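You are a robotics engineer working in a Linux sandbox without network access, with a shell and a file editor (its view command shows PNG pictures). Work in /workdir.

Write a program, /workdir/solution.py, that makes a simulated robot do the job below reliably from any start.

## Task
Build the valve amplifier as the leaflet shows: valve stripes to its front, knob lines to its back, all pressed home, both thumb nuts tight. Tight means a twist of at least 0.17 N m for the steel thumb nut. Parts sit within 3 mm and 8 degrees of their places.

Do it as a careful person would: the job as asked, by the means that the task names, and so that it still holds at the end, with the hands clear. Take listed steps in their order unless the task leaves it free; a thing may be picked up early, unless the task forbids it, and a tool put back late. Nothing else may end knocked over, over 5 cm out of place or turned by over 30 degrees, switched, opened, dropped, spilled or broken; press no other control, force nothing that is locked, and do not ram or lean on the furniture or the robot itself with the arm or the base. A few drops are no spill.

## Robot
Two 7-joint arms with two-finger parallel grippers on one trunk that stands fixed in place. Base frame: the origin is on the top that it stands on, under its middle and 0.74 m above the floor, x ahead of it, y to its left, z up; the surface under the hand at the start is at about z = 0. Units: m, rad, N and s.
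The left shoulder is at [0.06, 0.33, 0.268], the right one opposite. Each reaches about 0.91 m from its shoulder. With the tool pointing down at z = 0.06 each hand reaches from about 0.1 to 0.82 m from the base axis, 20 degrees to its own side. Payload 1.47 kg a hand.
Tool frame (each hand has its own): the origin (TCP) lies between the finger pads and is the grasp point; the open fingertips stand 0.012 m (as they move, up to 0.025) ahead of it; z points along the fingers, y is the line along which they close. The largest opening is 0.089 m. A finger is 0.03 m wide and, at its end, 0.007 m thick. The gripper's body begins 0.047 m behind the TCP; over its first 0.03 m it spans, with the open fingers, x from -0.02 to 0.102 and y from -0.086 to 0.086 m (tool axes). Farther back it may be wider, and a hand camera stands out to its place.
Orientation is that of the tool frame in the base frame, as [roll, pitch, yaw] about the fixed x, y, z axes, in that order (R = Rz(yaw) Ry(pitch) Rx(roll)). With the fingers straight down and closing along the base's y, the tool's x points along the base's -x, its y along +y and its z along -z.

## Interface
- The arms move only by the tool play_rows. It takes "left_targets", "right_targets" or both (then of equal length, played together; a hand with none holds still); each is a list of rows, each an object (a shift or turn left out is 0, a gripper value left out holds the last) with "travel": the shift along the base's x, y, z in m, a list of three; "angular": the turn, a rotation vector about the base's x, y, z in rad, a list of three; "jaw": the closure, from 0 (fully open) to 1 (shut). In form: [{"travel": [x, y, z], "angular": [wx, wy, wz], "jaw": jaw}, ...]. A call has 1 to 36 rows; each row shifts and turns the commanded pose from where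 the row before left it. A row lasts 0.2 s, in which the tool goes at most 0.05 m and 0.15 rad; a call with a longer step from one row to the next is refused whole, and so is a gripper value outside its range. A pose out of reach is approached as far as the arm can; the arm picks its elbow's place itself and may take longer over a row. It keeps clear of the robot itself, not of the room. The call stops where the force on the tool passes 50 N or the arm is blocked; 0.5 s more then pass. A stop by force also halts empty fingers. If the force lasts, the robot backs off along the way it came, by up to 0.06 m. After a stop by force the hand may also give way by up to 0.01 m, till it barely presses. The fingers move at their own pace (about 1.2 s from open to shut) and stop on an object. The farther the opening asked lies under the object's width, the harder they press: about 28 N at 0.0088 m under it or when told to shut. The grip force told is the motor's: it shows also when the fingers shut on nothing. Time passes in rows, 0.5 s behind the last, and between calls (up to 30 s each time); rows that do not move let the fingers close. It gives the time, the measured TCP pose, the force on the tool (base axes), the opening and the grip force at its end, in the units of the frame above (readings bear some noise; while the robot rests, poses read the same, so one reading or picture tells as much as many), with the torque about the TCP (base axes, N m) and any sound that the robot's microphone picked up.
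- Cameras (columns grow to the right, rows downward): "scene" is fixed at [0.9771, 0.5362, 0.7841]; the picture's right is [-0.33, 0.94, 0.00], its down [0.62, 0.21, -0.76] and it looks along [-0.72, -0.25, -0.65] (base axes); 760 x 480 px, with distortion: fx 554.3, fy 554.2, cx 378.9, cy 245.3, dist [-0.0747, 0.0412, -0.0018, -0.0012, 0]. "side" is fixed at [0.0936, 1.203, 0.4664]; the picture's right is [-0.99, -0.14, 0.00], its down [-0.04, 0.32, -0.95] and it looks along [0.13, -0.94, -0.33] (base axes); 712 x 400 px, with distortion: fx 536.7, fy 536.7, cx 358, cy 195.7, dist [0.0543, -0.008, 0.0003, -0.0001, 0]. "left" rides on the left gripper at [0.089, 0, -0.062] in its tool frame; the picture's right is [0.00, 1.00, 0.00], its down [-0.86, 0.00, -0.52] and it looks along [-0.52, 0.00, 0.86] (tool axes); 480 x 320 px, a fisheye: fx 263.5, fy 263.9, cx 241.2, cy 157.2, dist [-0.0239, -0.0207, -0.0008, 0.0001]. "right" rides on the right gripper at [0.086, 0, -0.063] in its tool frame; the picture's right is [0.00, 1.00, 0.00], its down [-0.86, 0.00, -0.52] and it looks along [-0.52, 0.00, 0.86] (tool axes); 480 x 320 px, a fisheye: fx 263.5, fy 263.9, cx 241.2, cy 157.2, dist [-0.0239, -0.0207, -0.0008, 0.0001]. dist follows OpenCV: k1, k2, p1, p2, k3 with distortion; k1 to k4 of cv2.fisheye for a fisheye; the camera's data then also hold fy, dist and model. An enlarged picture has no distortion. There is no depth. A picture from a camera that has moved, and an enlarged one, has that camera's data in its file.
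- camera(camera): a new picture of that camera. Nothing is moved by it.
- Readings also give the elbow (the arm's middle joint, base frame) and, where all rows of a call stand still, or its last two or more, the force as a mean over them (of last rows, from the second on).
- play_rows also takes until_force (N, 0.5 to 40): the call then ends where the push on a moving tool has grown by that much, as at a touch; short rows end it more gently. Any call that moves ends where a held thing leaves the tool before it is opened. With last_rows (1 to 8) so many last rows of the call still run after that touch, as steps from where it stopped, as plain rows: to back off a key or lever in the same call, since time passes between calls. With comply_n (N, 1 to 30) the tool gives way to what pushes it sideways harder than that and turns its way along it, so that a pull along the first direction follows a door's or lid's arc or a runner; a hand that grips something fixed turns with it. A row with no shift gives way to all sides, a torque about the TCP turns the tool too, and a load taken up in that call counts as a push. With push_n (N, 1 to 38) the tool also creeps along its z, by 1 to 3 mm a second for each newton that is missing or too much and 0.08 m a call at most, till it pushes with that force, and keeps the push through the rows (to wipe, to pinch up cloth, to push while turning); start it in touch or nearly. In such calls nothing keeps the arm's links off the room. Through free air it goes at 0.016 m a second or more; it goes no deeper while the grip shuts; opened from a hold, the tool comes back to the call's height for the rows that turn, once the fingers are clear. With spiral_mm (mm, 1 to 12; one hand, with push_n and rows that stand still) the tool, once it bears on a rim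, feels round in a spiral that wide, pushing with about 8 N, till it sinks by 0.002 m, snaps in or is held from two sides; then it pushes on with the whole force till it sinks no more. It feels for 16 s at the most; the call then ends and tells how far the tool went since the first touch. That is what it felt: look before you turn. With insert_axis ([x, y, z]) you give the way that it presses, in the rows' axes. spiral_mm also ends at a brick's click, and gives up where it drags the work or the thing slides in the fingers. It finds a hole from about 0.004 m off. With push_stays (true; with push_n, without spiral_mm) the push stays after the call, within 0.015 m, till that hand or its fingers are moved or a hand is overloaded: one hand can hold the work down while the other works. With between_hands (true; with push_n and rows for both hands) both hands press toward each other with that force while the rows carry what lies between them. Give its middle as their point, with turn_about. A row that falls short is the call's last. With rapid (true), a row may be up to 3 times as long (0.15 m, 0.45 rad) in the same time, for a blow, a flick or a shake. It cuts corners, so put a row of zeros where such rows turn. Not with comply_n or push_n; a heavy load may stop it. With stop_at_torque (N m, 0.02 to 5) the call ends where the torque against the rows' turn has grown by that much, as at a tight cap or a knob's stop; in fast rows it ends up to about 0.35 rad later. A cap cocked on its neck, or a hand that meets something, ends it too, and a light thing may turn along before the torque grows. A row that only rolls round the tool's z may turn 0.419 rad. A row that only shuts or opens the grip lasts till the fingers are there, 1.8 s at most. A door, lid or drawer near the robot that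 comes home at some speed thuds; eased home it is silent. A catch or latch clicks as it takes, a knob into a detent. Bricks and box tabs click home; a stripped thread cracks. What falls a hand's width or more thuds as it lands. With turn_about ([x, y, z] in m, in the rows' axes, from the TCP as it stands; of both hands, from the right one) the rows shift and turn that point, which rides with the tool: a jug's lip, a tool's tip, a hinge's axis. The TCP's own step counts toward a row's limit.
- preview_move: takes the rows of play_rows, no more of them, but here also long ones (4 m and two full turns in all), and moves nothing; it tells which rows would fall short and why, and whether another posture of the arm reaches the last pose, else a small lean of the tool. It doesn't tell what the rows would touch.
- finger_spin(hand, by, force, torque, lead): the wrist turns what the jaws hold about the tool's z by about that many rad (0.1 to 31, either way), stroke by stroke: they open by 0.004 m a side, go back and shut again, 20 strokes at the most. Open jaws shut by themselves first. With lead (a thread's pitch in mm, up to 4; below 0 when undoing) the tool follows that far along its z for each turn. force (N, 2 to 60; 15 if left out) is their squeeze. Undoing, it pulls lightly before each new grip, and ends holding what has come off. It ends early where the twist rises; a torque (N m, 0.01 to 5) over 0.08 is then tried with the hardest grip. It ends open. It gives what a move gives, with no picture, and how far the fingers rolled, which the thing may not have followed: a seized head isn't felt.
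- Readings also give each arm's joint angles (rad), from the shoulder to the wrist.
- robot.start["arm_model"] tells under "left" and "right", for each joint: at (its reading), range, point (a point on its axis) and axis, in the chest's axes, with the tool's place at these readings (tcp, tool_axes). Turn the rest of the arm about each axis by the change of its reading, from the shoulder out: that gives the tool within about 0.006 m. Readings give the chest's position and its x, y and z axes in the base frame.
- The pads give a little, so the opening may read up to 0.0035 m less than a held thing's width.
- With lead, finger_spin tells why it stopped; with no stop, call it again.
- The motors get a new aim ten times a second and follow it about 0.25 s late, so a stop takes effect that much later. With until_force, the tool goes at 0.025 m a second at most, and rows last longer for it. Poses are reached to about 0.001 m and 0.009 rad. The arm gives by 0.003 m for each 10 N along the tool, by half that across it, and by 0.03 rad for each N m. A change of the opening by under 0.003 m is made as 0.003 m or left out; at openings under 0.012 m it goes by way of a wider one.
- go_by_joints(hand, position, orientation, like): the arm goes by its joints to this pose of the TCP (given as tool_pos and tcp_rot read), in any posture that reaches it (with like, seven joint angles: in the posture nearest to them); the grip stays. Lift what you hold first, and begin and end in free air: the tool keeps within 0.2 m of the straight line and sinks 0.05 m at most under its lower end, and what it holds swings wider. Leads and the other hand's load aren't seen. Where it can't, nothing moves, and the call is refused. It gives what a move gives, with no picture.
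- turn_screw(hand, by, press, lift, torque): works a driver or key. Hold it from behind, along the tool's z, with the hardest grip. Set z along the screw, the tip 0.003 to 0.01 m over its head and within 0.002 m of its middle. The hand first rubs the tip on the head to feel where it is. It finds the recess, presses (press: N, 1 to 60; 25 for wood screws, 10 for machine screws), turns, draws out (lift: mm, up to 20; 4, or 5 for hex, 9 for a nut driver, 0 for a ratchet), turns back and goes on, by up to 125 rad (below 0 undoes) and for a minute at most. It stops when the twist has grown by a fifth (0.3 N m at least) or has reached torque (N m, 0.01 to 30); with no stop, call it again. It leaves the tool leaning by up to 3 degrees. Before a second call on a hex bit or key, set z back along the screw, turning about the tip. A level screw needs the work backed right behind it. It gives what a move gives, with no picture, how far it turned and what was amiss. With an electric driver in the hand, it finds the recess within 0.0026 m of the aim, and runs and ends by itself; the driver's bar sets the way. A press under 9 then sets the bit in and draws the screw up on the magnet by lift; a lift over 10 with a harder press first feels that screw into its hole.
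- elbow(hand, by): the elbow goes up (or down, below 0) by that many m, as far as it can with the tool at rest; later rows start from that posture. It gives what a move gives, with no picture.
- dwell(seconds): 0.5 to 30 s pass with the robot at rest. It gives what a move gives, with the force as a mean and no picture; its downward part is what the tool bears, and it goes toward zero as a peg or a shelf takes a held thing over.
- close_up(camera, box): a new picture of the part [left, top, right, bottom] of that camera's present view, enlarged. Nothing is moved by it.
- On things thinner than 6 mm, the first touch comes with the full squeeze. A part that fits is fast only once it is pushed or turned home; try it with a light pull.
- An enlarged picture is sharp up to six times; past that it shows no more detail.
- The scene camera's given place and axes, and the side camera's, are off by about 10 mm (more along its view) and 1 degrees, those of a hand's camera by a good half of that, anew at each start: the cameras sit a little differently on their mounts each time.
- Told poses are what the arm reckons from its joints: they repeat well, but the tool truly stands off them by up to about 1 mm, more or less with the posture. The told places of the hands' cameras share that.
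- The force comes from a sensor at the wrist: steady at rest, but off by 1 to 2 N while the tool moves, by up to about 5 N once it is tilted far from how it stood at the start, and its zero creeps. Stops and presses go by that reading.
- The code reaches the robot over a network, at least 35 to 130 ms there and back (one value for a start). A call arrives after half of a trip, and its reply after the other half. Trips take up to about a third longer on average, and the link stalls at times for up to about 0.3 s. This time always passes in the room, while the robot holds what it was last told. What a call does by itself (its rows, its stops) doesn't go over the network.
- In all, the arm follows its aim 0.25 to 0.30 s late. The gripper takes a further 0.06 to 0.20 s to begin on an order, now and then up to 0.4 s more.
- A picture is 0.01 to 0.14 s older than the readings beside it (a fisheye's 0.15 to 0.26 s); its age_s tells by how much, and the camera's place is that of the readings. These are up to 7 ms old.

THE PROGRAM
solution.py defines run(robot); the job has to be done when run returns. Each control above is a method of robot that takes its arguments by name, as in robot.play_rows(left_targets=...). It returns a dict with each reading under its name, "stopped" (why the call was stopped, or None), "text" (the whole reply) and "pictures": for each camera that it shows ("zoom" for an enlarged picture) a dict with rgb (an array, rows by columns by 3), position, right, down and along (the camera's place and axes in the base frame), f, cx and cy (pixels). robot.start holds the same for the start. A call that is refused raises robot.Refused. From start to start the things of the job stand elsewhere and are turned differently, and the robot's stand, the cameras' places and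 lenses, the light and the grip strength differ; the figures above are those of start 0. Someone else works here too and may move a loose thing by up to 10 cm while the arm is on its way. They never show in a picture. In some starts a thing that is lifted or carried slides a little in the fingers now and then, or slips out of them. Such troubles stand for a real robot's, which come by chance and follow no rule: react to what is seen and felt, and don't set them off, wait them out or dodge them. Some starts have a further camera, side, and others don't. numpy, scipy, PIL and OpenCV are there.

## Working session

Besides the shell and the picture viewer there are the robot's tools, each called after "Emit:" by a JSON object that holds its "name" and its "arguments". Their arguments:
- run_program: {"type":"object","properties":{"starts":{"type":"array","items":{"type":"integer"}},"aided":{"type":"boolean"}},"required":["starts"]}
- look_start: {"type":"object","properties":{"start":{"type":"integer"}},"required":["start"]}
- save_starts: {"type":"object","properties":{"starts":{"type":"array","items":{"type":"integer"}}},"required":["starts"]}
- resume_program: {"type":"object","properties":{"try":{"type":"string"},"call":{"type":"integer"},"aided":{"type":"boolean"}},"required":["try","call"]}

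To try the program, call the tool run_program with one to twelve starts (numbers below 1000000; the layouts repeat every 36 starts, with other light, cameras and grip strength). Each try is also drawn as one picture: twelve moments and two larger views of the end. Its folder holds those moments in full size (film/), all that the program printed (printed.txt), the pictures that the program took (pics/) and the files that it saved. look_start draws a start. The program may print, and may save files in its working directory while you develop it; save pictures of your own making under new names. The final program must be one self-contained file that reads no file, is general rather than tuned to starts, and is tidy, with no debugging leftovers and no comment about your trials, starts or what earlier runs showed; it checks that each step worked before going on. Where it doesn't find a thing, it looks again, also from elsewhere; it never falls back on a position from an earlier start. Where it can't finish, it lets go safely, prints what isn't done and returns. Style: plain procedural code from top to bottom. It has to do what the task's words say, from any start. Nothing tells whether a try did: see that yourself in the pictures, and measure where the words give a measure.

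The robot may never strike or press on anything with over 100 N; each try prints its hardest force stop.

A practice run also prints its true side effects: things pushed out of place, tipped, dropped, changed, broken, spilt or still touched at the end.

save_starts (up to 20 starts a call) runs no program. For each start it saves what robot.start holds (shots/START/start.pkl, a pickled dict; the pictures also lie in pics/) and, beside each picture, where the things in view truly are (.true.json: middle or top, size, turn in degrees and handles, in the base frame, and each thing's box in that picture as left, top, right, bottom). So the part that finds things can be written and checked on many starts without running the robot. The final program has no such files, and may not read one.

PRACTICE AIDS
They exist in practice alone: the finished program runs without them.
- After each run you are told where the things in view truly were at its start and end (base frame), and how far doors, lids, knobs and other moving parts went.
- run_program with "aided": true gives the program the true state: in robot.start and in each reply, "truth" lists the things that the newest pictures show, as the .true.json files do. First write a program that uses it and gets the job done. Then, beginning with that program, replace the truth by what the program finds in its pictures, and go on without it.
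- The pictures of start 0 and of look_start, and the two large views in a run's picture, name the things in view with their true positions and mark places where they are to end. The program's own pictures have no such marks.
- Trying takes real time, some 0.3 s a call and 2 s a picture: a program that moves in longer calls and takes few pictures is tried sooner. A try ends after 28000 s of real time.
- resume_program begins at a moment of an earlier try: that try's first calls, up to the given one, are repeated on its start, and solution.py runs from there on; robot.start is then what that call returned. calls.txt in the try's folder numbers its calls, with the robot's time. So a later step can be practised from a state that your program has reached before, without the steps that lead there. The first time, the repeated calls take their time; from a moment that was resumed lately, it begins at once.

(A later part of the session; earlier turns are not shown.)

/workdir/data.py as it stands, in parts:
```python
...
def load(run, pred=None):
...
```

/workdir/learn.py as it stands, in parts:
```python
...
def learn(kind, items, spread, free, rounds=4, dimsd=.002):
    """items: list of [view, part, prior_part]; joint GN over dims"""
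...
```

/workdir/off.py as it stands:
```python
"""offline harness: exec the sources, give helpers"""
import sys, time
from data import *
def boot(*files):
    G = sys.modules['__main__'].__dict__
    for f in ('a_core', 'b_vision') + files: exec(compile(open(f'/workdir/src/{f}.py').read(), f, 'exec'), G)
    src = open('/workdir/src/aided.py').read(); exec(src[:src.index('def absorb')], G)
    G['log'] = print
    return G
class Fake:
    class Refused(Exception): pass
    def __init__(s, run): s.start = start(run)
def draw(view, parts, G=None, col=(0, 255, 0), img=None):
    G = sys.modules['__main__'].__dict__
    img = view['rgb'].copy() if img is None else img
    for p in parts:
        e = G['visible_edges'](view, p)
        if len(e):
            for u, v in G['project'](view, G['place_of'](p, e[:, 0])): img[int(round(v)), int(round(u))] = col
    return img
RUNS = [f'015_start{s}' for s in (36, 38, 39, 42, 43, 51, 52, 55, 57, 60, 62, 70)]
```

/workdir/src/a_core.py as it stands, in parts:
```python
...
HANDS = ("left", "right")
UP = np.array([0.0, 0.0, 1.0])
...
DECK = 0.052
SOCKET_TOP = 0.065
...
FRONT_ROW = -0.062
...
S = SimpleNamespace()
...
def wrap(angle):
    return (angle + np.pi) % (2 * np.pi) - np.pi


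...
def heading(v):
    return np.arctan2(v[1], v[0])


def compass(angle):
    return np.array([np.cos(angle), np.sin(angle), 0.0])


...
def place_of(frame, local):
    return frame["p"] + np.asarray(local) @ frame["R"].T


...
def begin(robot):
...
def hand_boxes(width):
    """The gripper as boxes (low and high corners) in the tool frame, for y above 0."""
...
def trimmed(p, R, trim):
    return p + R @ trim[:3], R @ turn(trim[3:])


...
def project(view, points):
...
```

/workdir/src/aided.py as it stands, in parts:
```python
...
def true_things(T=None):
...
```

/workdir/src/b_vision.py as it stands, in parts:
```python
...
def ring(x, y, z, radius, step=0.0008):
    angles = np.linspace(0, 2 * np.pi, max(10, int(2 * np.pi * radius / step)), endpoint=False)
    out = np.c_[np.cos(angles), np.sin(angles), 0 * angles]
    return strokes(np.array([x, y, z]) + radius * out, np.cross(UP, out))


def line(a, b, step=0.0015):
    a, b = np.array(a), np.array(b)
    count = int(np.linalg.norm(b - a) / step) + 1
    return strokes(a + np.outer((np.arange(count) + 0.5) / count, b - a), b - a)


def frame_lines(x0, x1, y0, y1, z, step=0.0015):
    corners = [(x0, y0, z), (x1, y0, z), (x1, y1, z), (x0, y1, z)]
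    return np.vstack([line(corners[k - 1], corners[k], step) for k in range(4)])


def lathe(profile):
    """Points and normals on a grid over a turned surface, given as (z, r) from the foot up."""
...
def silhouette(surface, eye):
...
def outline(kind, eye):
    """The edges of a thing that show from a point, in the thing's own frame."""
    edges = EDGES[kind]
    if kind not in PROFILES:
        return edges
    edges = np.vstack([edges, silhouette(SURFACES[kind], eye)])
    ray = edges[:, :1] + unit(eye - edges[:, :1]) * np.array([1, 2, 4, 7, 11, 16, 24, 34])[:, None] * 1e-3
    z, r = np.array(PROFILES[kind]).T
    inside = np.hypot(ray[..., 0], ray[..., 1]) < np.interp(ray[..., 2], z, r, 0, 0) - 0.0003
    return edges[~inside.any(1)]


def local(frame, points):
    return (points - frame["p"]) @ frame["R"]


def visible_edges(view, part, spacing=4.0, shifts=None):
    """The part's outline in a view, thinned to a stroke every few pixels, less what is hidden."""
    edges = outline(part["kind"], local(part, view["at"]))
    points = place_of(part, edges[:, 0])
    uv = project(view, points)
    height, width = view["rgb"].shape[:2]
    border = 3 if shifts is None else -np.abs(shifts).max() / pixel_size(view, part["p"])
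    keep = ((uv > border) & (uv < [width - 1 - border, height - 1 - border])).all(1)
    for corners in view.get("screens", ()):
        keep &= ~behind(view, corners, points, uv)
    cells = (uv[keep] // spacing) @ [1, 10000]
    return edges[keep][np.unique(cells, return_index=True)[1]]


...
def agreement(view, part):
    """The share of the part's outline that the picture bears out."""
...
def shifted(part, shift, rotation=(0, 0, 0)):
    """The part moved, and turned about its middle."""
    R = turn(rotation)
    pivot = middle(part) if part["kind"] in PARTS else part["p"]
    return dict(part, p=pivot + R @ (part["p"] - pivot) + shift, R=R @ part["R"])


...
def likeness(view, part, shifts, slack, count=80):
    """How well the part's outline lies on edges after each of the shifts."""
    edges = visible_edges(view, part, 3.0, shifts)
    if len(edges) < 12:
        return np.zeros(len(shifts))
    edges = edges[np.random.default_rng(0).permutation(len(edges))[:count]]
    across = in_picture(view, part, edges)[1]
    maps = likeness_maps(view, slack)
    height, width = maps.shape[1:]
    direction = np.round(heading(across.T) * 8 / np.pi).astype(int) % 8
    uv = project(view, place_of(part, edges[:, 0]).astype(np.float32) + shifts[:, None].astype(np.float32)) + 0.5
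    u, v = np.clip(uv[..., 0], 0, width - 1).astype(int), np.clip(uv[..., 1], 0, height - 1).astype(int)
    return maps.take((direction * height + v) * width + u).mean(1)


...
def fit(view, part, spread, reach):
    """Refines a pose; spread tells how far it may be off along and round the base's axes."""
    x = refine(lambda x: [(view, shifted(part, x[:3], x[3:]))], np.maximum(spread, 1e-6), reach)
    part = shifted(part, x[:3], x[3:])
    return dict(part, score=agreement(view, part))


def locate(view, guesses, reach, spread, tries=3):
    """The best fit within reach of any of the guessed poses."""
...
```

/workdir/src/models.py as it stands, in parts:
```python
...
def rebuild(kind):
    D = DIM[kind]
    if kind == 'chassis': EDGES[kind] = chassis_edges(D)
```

View /workdir/v/a.png

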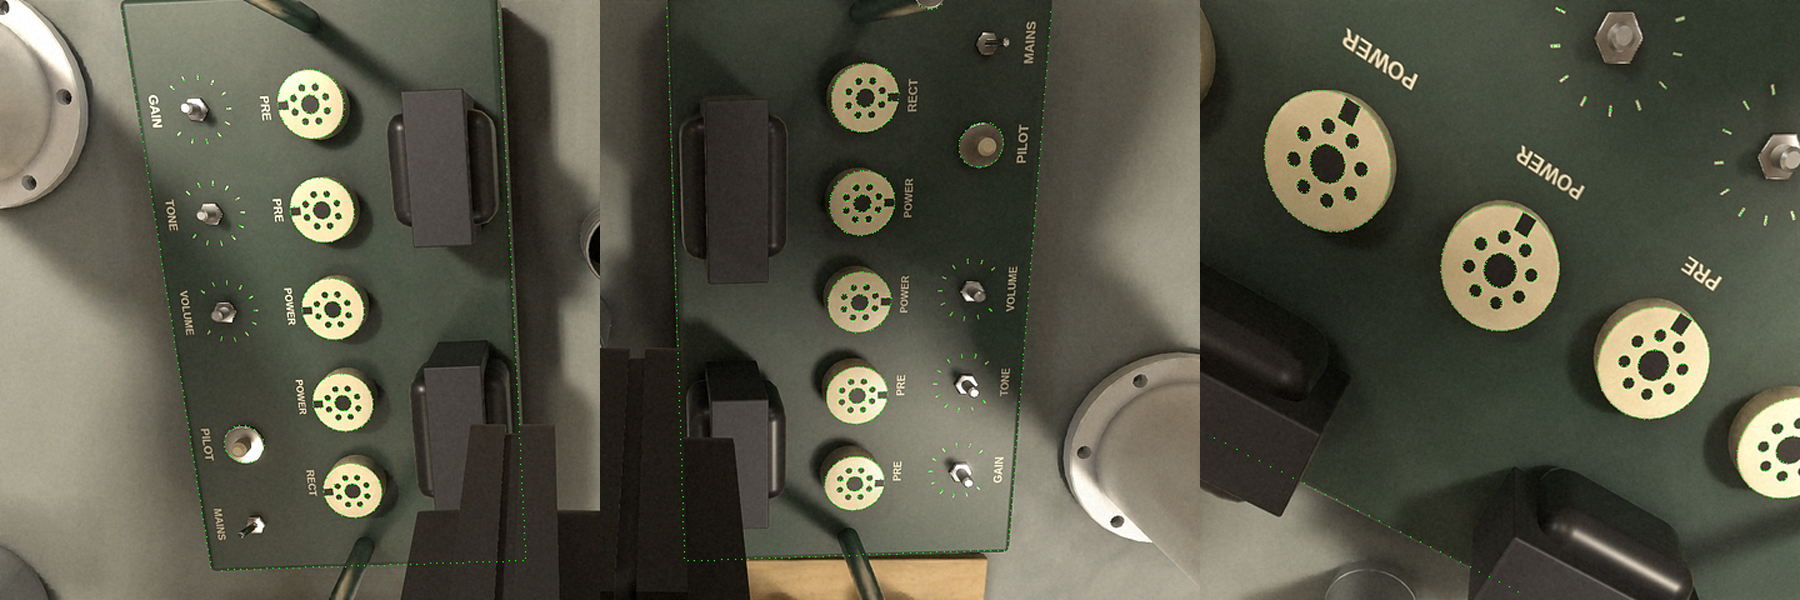

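```bash
cd /workdir; python3 - <<'EOF'
s=open('src/b_vision.py').read()
s=s.replace('''    edges = outline(part["kind"], local(part, view["at"]))
    points''','''    edges = outline(part["kind"], local(part, view["at"]))
    edges = edges[np.random.default_rng(0).permutation(len(edges))]
    points''')
s=s.replace('''    cells = (uv[keep] // spacing) @ [1, 10000]
    return edges[keep][np.unique(cells, return_index=True)[1]]''','''    cells = (uv[keep] // spacing) @ [1, 10000]
    return edges[keep][np.sort(np.unique(cells, return_index=True)[1])]''')
s=s.replace('''    edges = visible_edges(view, part, 3.0, shifts)
''','''    edges = visible_edges(view, part, 3.0, shifts)[:count]
''').replace('''    edges = edges[np.random.default_rng(0).permutation(len(edges))[:count]]
''','')
s=s.replace('''    edges = np.vstack([edges, silhouette(SURFACES[kind], eye)])
''','''    edges = np.vstack([edges] + [silhouette(surface, eye) for surface in SURFACES[kind]])
    edges = edges[np.hypot(edges[:, 0, 0], edges[:, 0, 1]) > 0.002]
''')
open('src/b_vision.py','w').write(s)
EOF
cat > t1.py <<'EOF'
from off import *
from learn import learn
boot('models')
DIM['chassis'].update(hole=.00443, rim=.01642, rimz=.0004, pc=.00872, pin=.00163, tickw=.0005, pz=.0546, pr=.0113, L=.1597, W=.0945, Z=.0497, d2=.001, d1=-.052); rebuild('chassis')
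items = []
for run in RUNS:
    begin(Fake(run))
    V = load(run, lambda d: d['tag'] == 'calib' or d['tag'][:2] == ('near', 'chassis') or d['tag'][:2] in (('target', 'knob'), ('target', 'nut')))
    for v in V:
        ch = [t for t in true_things(v['truth']) if t['kind'] == 'chassis']
        if not ch: continue
        c = locate(v, ch, .014, [.003, .003, .004, .01, .01, .02])
        if c['score'] > .4: items.append([v, c, ch[0]])
free = [k for k in DIM['chassis']]
learn('chassis', items, [.01, .01, .01, .02, .02, .02], free, 6)
learn('chassis', items, [.01, .01, .01, .02, .02, .02], free, 4)
for v, c, ch in items[2:8]: print(v['tag'][0], (place_of(c, [0, 0, .065]) - place_of(ch, [0, 0, .065])).round(4), Rotation.from_matrix(c['R'] @ ch['R'].T).as_rotvec().round(4), round(agreement(v, c), 2))
EOF
time python3 t1.py
```

```text
chassis 129 score 0.733 hole=4.44(0.01) rim=16.42(0.01) rimz=0.42(0.02) pc=8.72(0.01) pin=1.63(0.01) key0=10.99(0.03) key1=16.13(0.04) d0=-104.77(0.06) d1=-51.90(0.04) d2=1.21(0.04) row=-62.12(0.03) deck=52.30(0.06) tickw=0.17(0.01) px=77.95(0.06) py=-61.99(0.05) pz=54.66(0.10) pr=11.27(0.03) L=159.64(0.08) W=94.51(0.04) Z=49.76(0.08) post=145.36(0.30) sh=152.62(0.56) shr=6.00(0.25) pt=167.87(0.80) ptr=2.12(0.28)
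chassis 129 score 0.734 hole=4.44(0.01) rim=16.42(0.01) rimz=0.42(0.02) pc=8.72(0.01) pin=1.63(0.01) key0=10.99(0.03) key1=16.12(0.04) d0=-104.65(0.06) d1=-51.85(0.04) d2=1.31(0.04) row=-62.14(0.03) deck=52.32(0.06) tickw=0.12(0.01) px=77.95(0.06) py=-61.99(0.05) pz=54.67(0.10) pr=11.26(0.03) L=159.63(0.08) W=94.51(0.04) Z=49.76(0.08) post=145.33(0.28) sh=152.63(0.57) shr=5.95(0.23) pt=167.73(0.78) ptr=2.09(0.25)
c [-0.0021 -0.0043  0.0007] [0.     0.0141 0.0051] 0.84
c [-0.0012 -0.0047  0.0002] [-0.0004  0.0029  0.0047] 0.72
c [0.0055 0.0013 0.0003] [-0.0053 -0.0053  0.0039] 0.75
c [-0.0033  0.0041  0.    ] [ 0.0043 -0.0042  0.0041] 0.75
c [-0.0028  0.0051  0.0004] [ 0.0067 -0.0085  0.0045] 0.83
c [0.0059 0.0006 0.0005] [-0.0062 -0.0122  0.0045] 0.82
real	0m44.437s
user	0m43.356s
sys	0m1.170s
```

```bash
cd /workdir; cat > src/models.py <<'EOF'


def dome(z, radius, height):
    return [(z + height * np.sin(a), radius * np.cos(a)) for a in np.linspace(0, np.pi / 2, 7)]


def chassis_edges(D):
    edges = []
    for k in range(-2, 3):
        x = k * .052
        edges += [ring(x, 0, SOCKET_TOP, D['hole']), ring(x, 0, SOCKET_TOP - D['rimz'], D['rim'], 0.0015)]
        edges += [ring(x + D['pc'] * np.cos(a), D['pc'] * np.sin(a), SOCKET_TOP, D['pin']) for a in np.pi / 8 + np.arange(8) * np.pi / 4]
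        edges += [frame_lines(x - .002, x + .002, -D['key1'], -D['key0'], SOCKET_TOP, .001)]
    for x in (D['d0'], D['d1'], D['d2']):
        for a in np.radians(np.arange(-45, 226, 27)):
            for s in (-D['tickw'], D['tickw']):
                c = np.array([x, D['row'], D['deck']]) + s * compass(a + np.pi / 2)
                edges += [line(c + .015 * compass(a), c + .0172 * compass(a), .001)]
    edges += [ring(D['px'], D['py'], D['pz'], D['pr'])]
    edges += [frame_lines(-D['L'], D['L'], -D['W'], D['W'], D['Z'], .004)]
    for x in (-D['post'], D['post']):
        edges += [ring(x, 0, D['sh'], D['shr']), ring(x, 0, D['pt'], D['ptr'])]
    return np.vstack(edges)
DIM = dict(chassis=dict(hole=.00444, rim=.01642, rimz=.0004, pc=.00872, pin=.00163, key0=.011, key1=.016, d0=-.105, d1=-.052, d2=0.001, row=-.062, deck=.0522, tickw=.0005,
    px=.078, py=-.062, pz=.0547, pr=.0113, L=.1596, W=.0945, Z=.0498, post=.145, sh=.155, shr=.0055, pt=.169, ptr=.0025),
    knob=dict(sr=.0133, sz=.003, br=.011, tr=.0107, h=.018),
    cap=dict(r=.0104, z1=.008, r2=.0093, z3=.0135, r3=.008, tr=.005, h=.018),
    nut=dict(cr=.007, cz=.005, r=.012, tr=.0117, h=.017, hr=.0032),
    shield=dict(r=.0193, h=.066, ir=.0178, z1=.008, z2=.056),
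    short=dict(br=.016, b0=.012, b1=.030, gr=.014, gz=.062, gh=.012, dr=.013, dz=.062, dh=.011, m0=.038, m1=.058, mr=.0115),
    tall=dict(br=.016, b0=.012, b1=.032, gr=.0147, gz=.078, gh=.012, dr=.0135, dz=.078, dh=.011, m0=.040, m1=.073, mr=.012),
    fat=dict(br=.016, b0=.012, b1=.032, gr=.0135, gz=.084, gh=.012, dr=.0125, dz=.084, dh=.011, m0=.040, m1=.079, mr=.0115, fz=.060, fr=.019, nz=.076, g0=.014),
    guard=dict(L=.16, W=.022, t=.003, fl=.125, fh=.012, fw=.0195, hr=.0105, er=.0045, e=.145, pitch=.052))
PROFILES, SURFACES, EDGES = {}, {}, {}
def rebuild(kind):
    D = SimpleNamespace(**DIM[kind]); glass = None
    if kind == 'chassis': EDGES[kind] = chassis_edges(DIM[kind]); return
    if kind == 'guard':
        E = [ring(k * D.pitch, 0, D.t, D.hr) for k in range(-2, 3)] + [ring(s * D.e, 0, D.t, D.er) for s in (-1, 1)]
        for s in (-1, 1):
            E += [line([s * D.L, -D.W, D.t], [s * D.L, D.W, D.t]), line([-D.fl, s * D.W, D.fh], [D.fl, s * D.W, D.fh], .003)]
            for u in (-1, 1): E += [line([u * D.fl, s * D.W, D.t], [u * D.L, s * D.W, D.t])]
        EDGES[kind] = np.vstack(E); return
    if kind == 'knob':
        P = [(0, 0), (0, D.sr), (D.sz, D.sr), (D.sz + .0003, D.br), (D.h, D.tr), (D.h, 0)]; rings = [(0, D.sr), (D.sz, D.sr), (D.h, D.tr)]
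    elif kind == 'cap':
        P = [(0, 0), (0, D.r), (D.z1, D.r), (D.z1 + .0001, D.r2), (D.z3, D.r3), (D.h, D.tr), (D.h, 0)]; rings = [(0, D.r), (D.z1, D.r), (D.z1, D.r2), (D.h, D.tr)]
    elif kind == 'nut':
        P = [(0, 0), (0, D.cr), (D.cz - .0001, D.cr), (D.cz, D.r), (D.h - .0005, D.r), (D.h, D.tr), (D.h, 0)]; rings = [(0, D.cr), (D.cz, D.r), (D.h, D.tr), (D.h, D.hr), (0, D.hr)]
    elif kind == 'shield':
        P = [(0, 0), (0, D.r), (D.h, D.r), (D.h, 0)]; rings = [(0, D.r), (D.h, D.r), (D.h, D.ir), (0, D.ir), (D.z1, D.r), (D.z2, D.r)]
    else:
        P = [(D.b0, 0), (D.b0, D.br), (D.b1, D.br), (D.b1, 0), (D.dz, 0)] + dome(D.dz, D.dr, D.dh)
        rings = [(D.b0, D.br), (D.b1, D.br), (D.m0, D.mr), (D.m1, D.mr), (D.dz, D.dr)]
        glass = [(D.b1, D.gr)] + dome(D.gz, D.gr, D.gh) if kind != 'fat' else [(D.b1, D.g0), (D.fz, D.fr), (D.nz, D.gr)] + dome(D.gz, D.gr, D.gh)
    PROFILES[kind] = P; SURFACES[kind] = [lathe(P)] + ([lathe(glass)] if glass else [])
    EDGES[kind] = np.vstack([ring(0, 0, z, r) for z, r in rings])
for k in DIM: rebuild(k)
EOF
cat >> src/b_vision.py <<'EOF'


def retrimmed(view, trim):
    at, axes = trimmed(*view["told"], trim)
    return dict(view, at=at, axes=axes)


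def solve_trim(sightings):
    """How the camera truly sits on the hand, and where the chassis stands, from its fits in several views."""
    anchors = np.array([[x, y, z] for x in (-0.05, 0.05) for y, z in ((0.01, SOCKET_TOP), (FRONT_ROW, DECK))])
    spread = np.r_[[0.006] * 3, [0.01] * 3, 0.05, 0.05, 0.0005, 0.1, ([0.0004] * 3 + [0.0015] * 3) * len(sightings)]

    def misfit(scaled):
        x = scaled * spread
        points = place_of(shifted(S.chassis, x[6:9], UP * x[9]), anchors)
        gaps = [project(retrimmed(view, x[:6] + wobble), points) - project(view, place_of(seen, anchors))
                for (view, seen), wobble in zip(sightings, x[10:].reshape(-1, 6))]
        return np.r_[np.ravel(gaps) / 0.4, scaled]

    x = least_squares(misfit, np.zeros(len(spread))).x * spread
    return x[:6], shifted(S.chassis, x[6:9] * [1, 1, 0], UP * x[9])


def hand_screens(view):
    """The corners of the boxes of the hand that can hide things from its camera."""
    corners = np.array([[i, j, k] for i in (0, 1) for j in (0, 1) for k in (0, 1)])
    boxes = hand_boxes(view["opening"])[:4]
    return [place_of(view["tool"], (low + corners * (high - low)) * [1, sign, 1])
            for low, high in boxes for sign in (-1, 1)]
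EOF
cat > prep.py <<'EOF'
"""calibrate each run, store trims"""
from off import *
boot('models')
T = {}
for run in RUNS:
    begin(Fake(run))
    for hand in HANDS:
        V = load(run, lambda d: d['tag'] == 'calib' and d['hand'] == hand)
        if not V: continue
        S.chassis = ch = [t for t in true_things(V[0]['truth']) if t['kind'] == 'chassis'][0]
        sight = []
        for v in V:
            v['screens'] = hand_screens(v)
            c = locate(v, [ch], .014, [.003, .003, .004, .01, .01, .02]); sight.append((v, fit(v, c, [.003, .003, .004, .01, .01, .02], .0003)))
        trim, c = solve_trim(sight); T[run, hand] = trim; T[run, 'chassis'] = c
        t3, c3 = solve_trim(sight[1:4] + sight[5:])
        print(run, hand, (trim * 1000).round(1), 'ch', ((c['p'] - ch['p']) * 1000).round(1)[:2], np.degrees(wrap(heading(c['R'][:, 0]) - heading(ch['R'][:, 0]))).round(2), 'd4', ((t3 - trim) * 1000).round(1), min(s['score'] for _, s in sight).__round__(2))
pickle.dump(T, open('trims.pkl', 'wb'))
EOF
time python3 prep.py
```

```text
015_start36 left [ 3.5  2.1  2.2 -7.2 -1.3 -4.5] ch [0.3 0.3] 0.45 d4 [-0.1  0.2 -0.1  0.9  0.9  1. ] 0.76
015_start38 left [-0.5  2.6 -1.5 -6.7 -7.6 -6.3] ch [-0.2 -0. ] 0.63 d4 [-0.1  0.2 -0.1  0.9  0.5  0.3] 0.77
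015_start39 left [ 1.3 -3.8  3.  10.4 -1.5 -0.3] ch [ 0.1 -0.5] -0.47 d4 [-0.1  0.1  0.   0.2  0.5  0. ] 0.79
015_start42 left [ -0.7  -4.    3.8  -0.9 -12.3  -5.2] ch [ 0.2 -0.8] -0.38 d4 [-0.2  0.1 -0.   0.6  0.9 -0.8] 0.78
015_start43 left [-5.9 -3.8 -3.4  0.1  5.   6. ] ch [0.2 0.3] -0.04 d4 [-0.   0.   0.   0.3  0.3  0.9] 0.75
015_start51 left [ 3.7  4.8  4.1  6.3 -0.9 -3.9] ch [-0.5 -0.5] -0.43 d4 [ 0.   0.1  0.   0.4 -0.   1. ] 0.79
015_start51 right [-9.4  0.4  6.1  0.7  2.3  4.1] ch [ 0.2 -0.4] -0.29 d4 [ 0.   0.1 -0.   0.7 -0.2 -0.2] 0.75
015_start52 left [-0.5 -2.2  1.  -5.3  2.   4.6] ch [ 0.5 -0.7] 0.01 d4 [-0.1  0.  -0.   0.4  0.8  0.1] 0.8
015_start55 left [-2.1 -0.8 -9.5  7.3  0.8  3.2] ch [0.2 0. ] -0.04 d4 [-0.2  0.1 -0.   0.1  1.1 -0.6] 0.72
015_start57 left [-0.5  1.3 -0.3  6.1 -4.1  1. ] ch [-0.2  0.3] -0.3 d4 [-0.3  0.2 -0.1  1.   1.6 -0.8] 0.76
015_start60 left [ 1.2  3.6 -0.1 -0.4  2.9 -3.4] ch [0.2 1.5] -0.53 d4 [-0.   0.1  0.   0.5  0.4  2.3] 0.74
015_start62 left [ -1.1   3.7  -7.3   6.6 -14.7  -3.7] ch [ 1.5 -0.4] 0.75 d4 [-0.3 -0.   0.  -0.2  1.8 -0.5] 0.71
015_start70 left [-3.3 -2.  -2.5 -9.9 -4.6 -5.1] ch [-0.6 -0.1] 0.26 d4 [-0.   0.2 -0.   0.5  0.2  1.2] 0.73
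real	0m12.354s
user	0m14.094s
sys	0m0.264s
```

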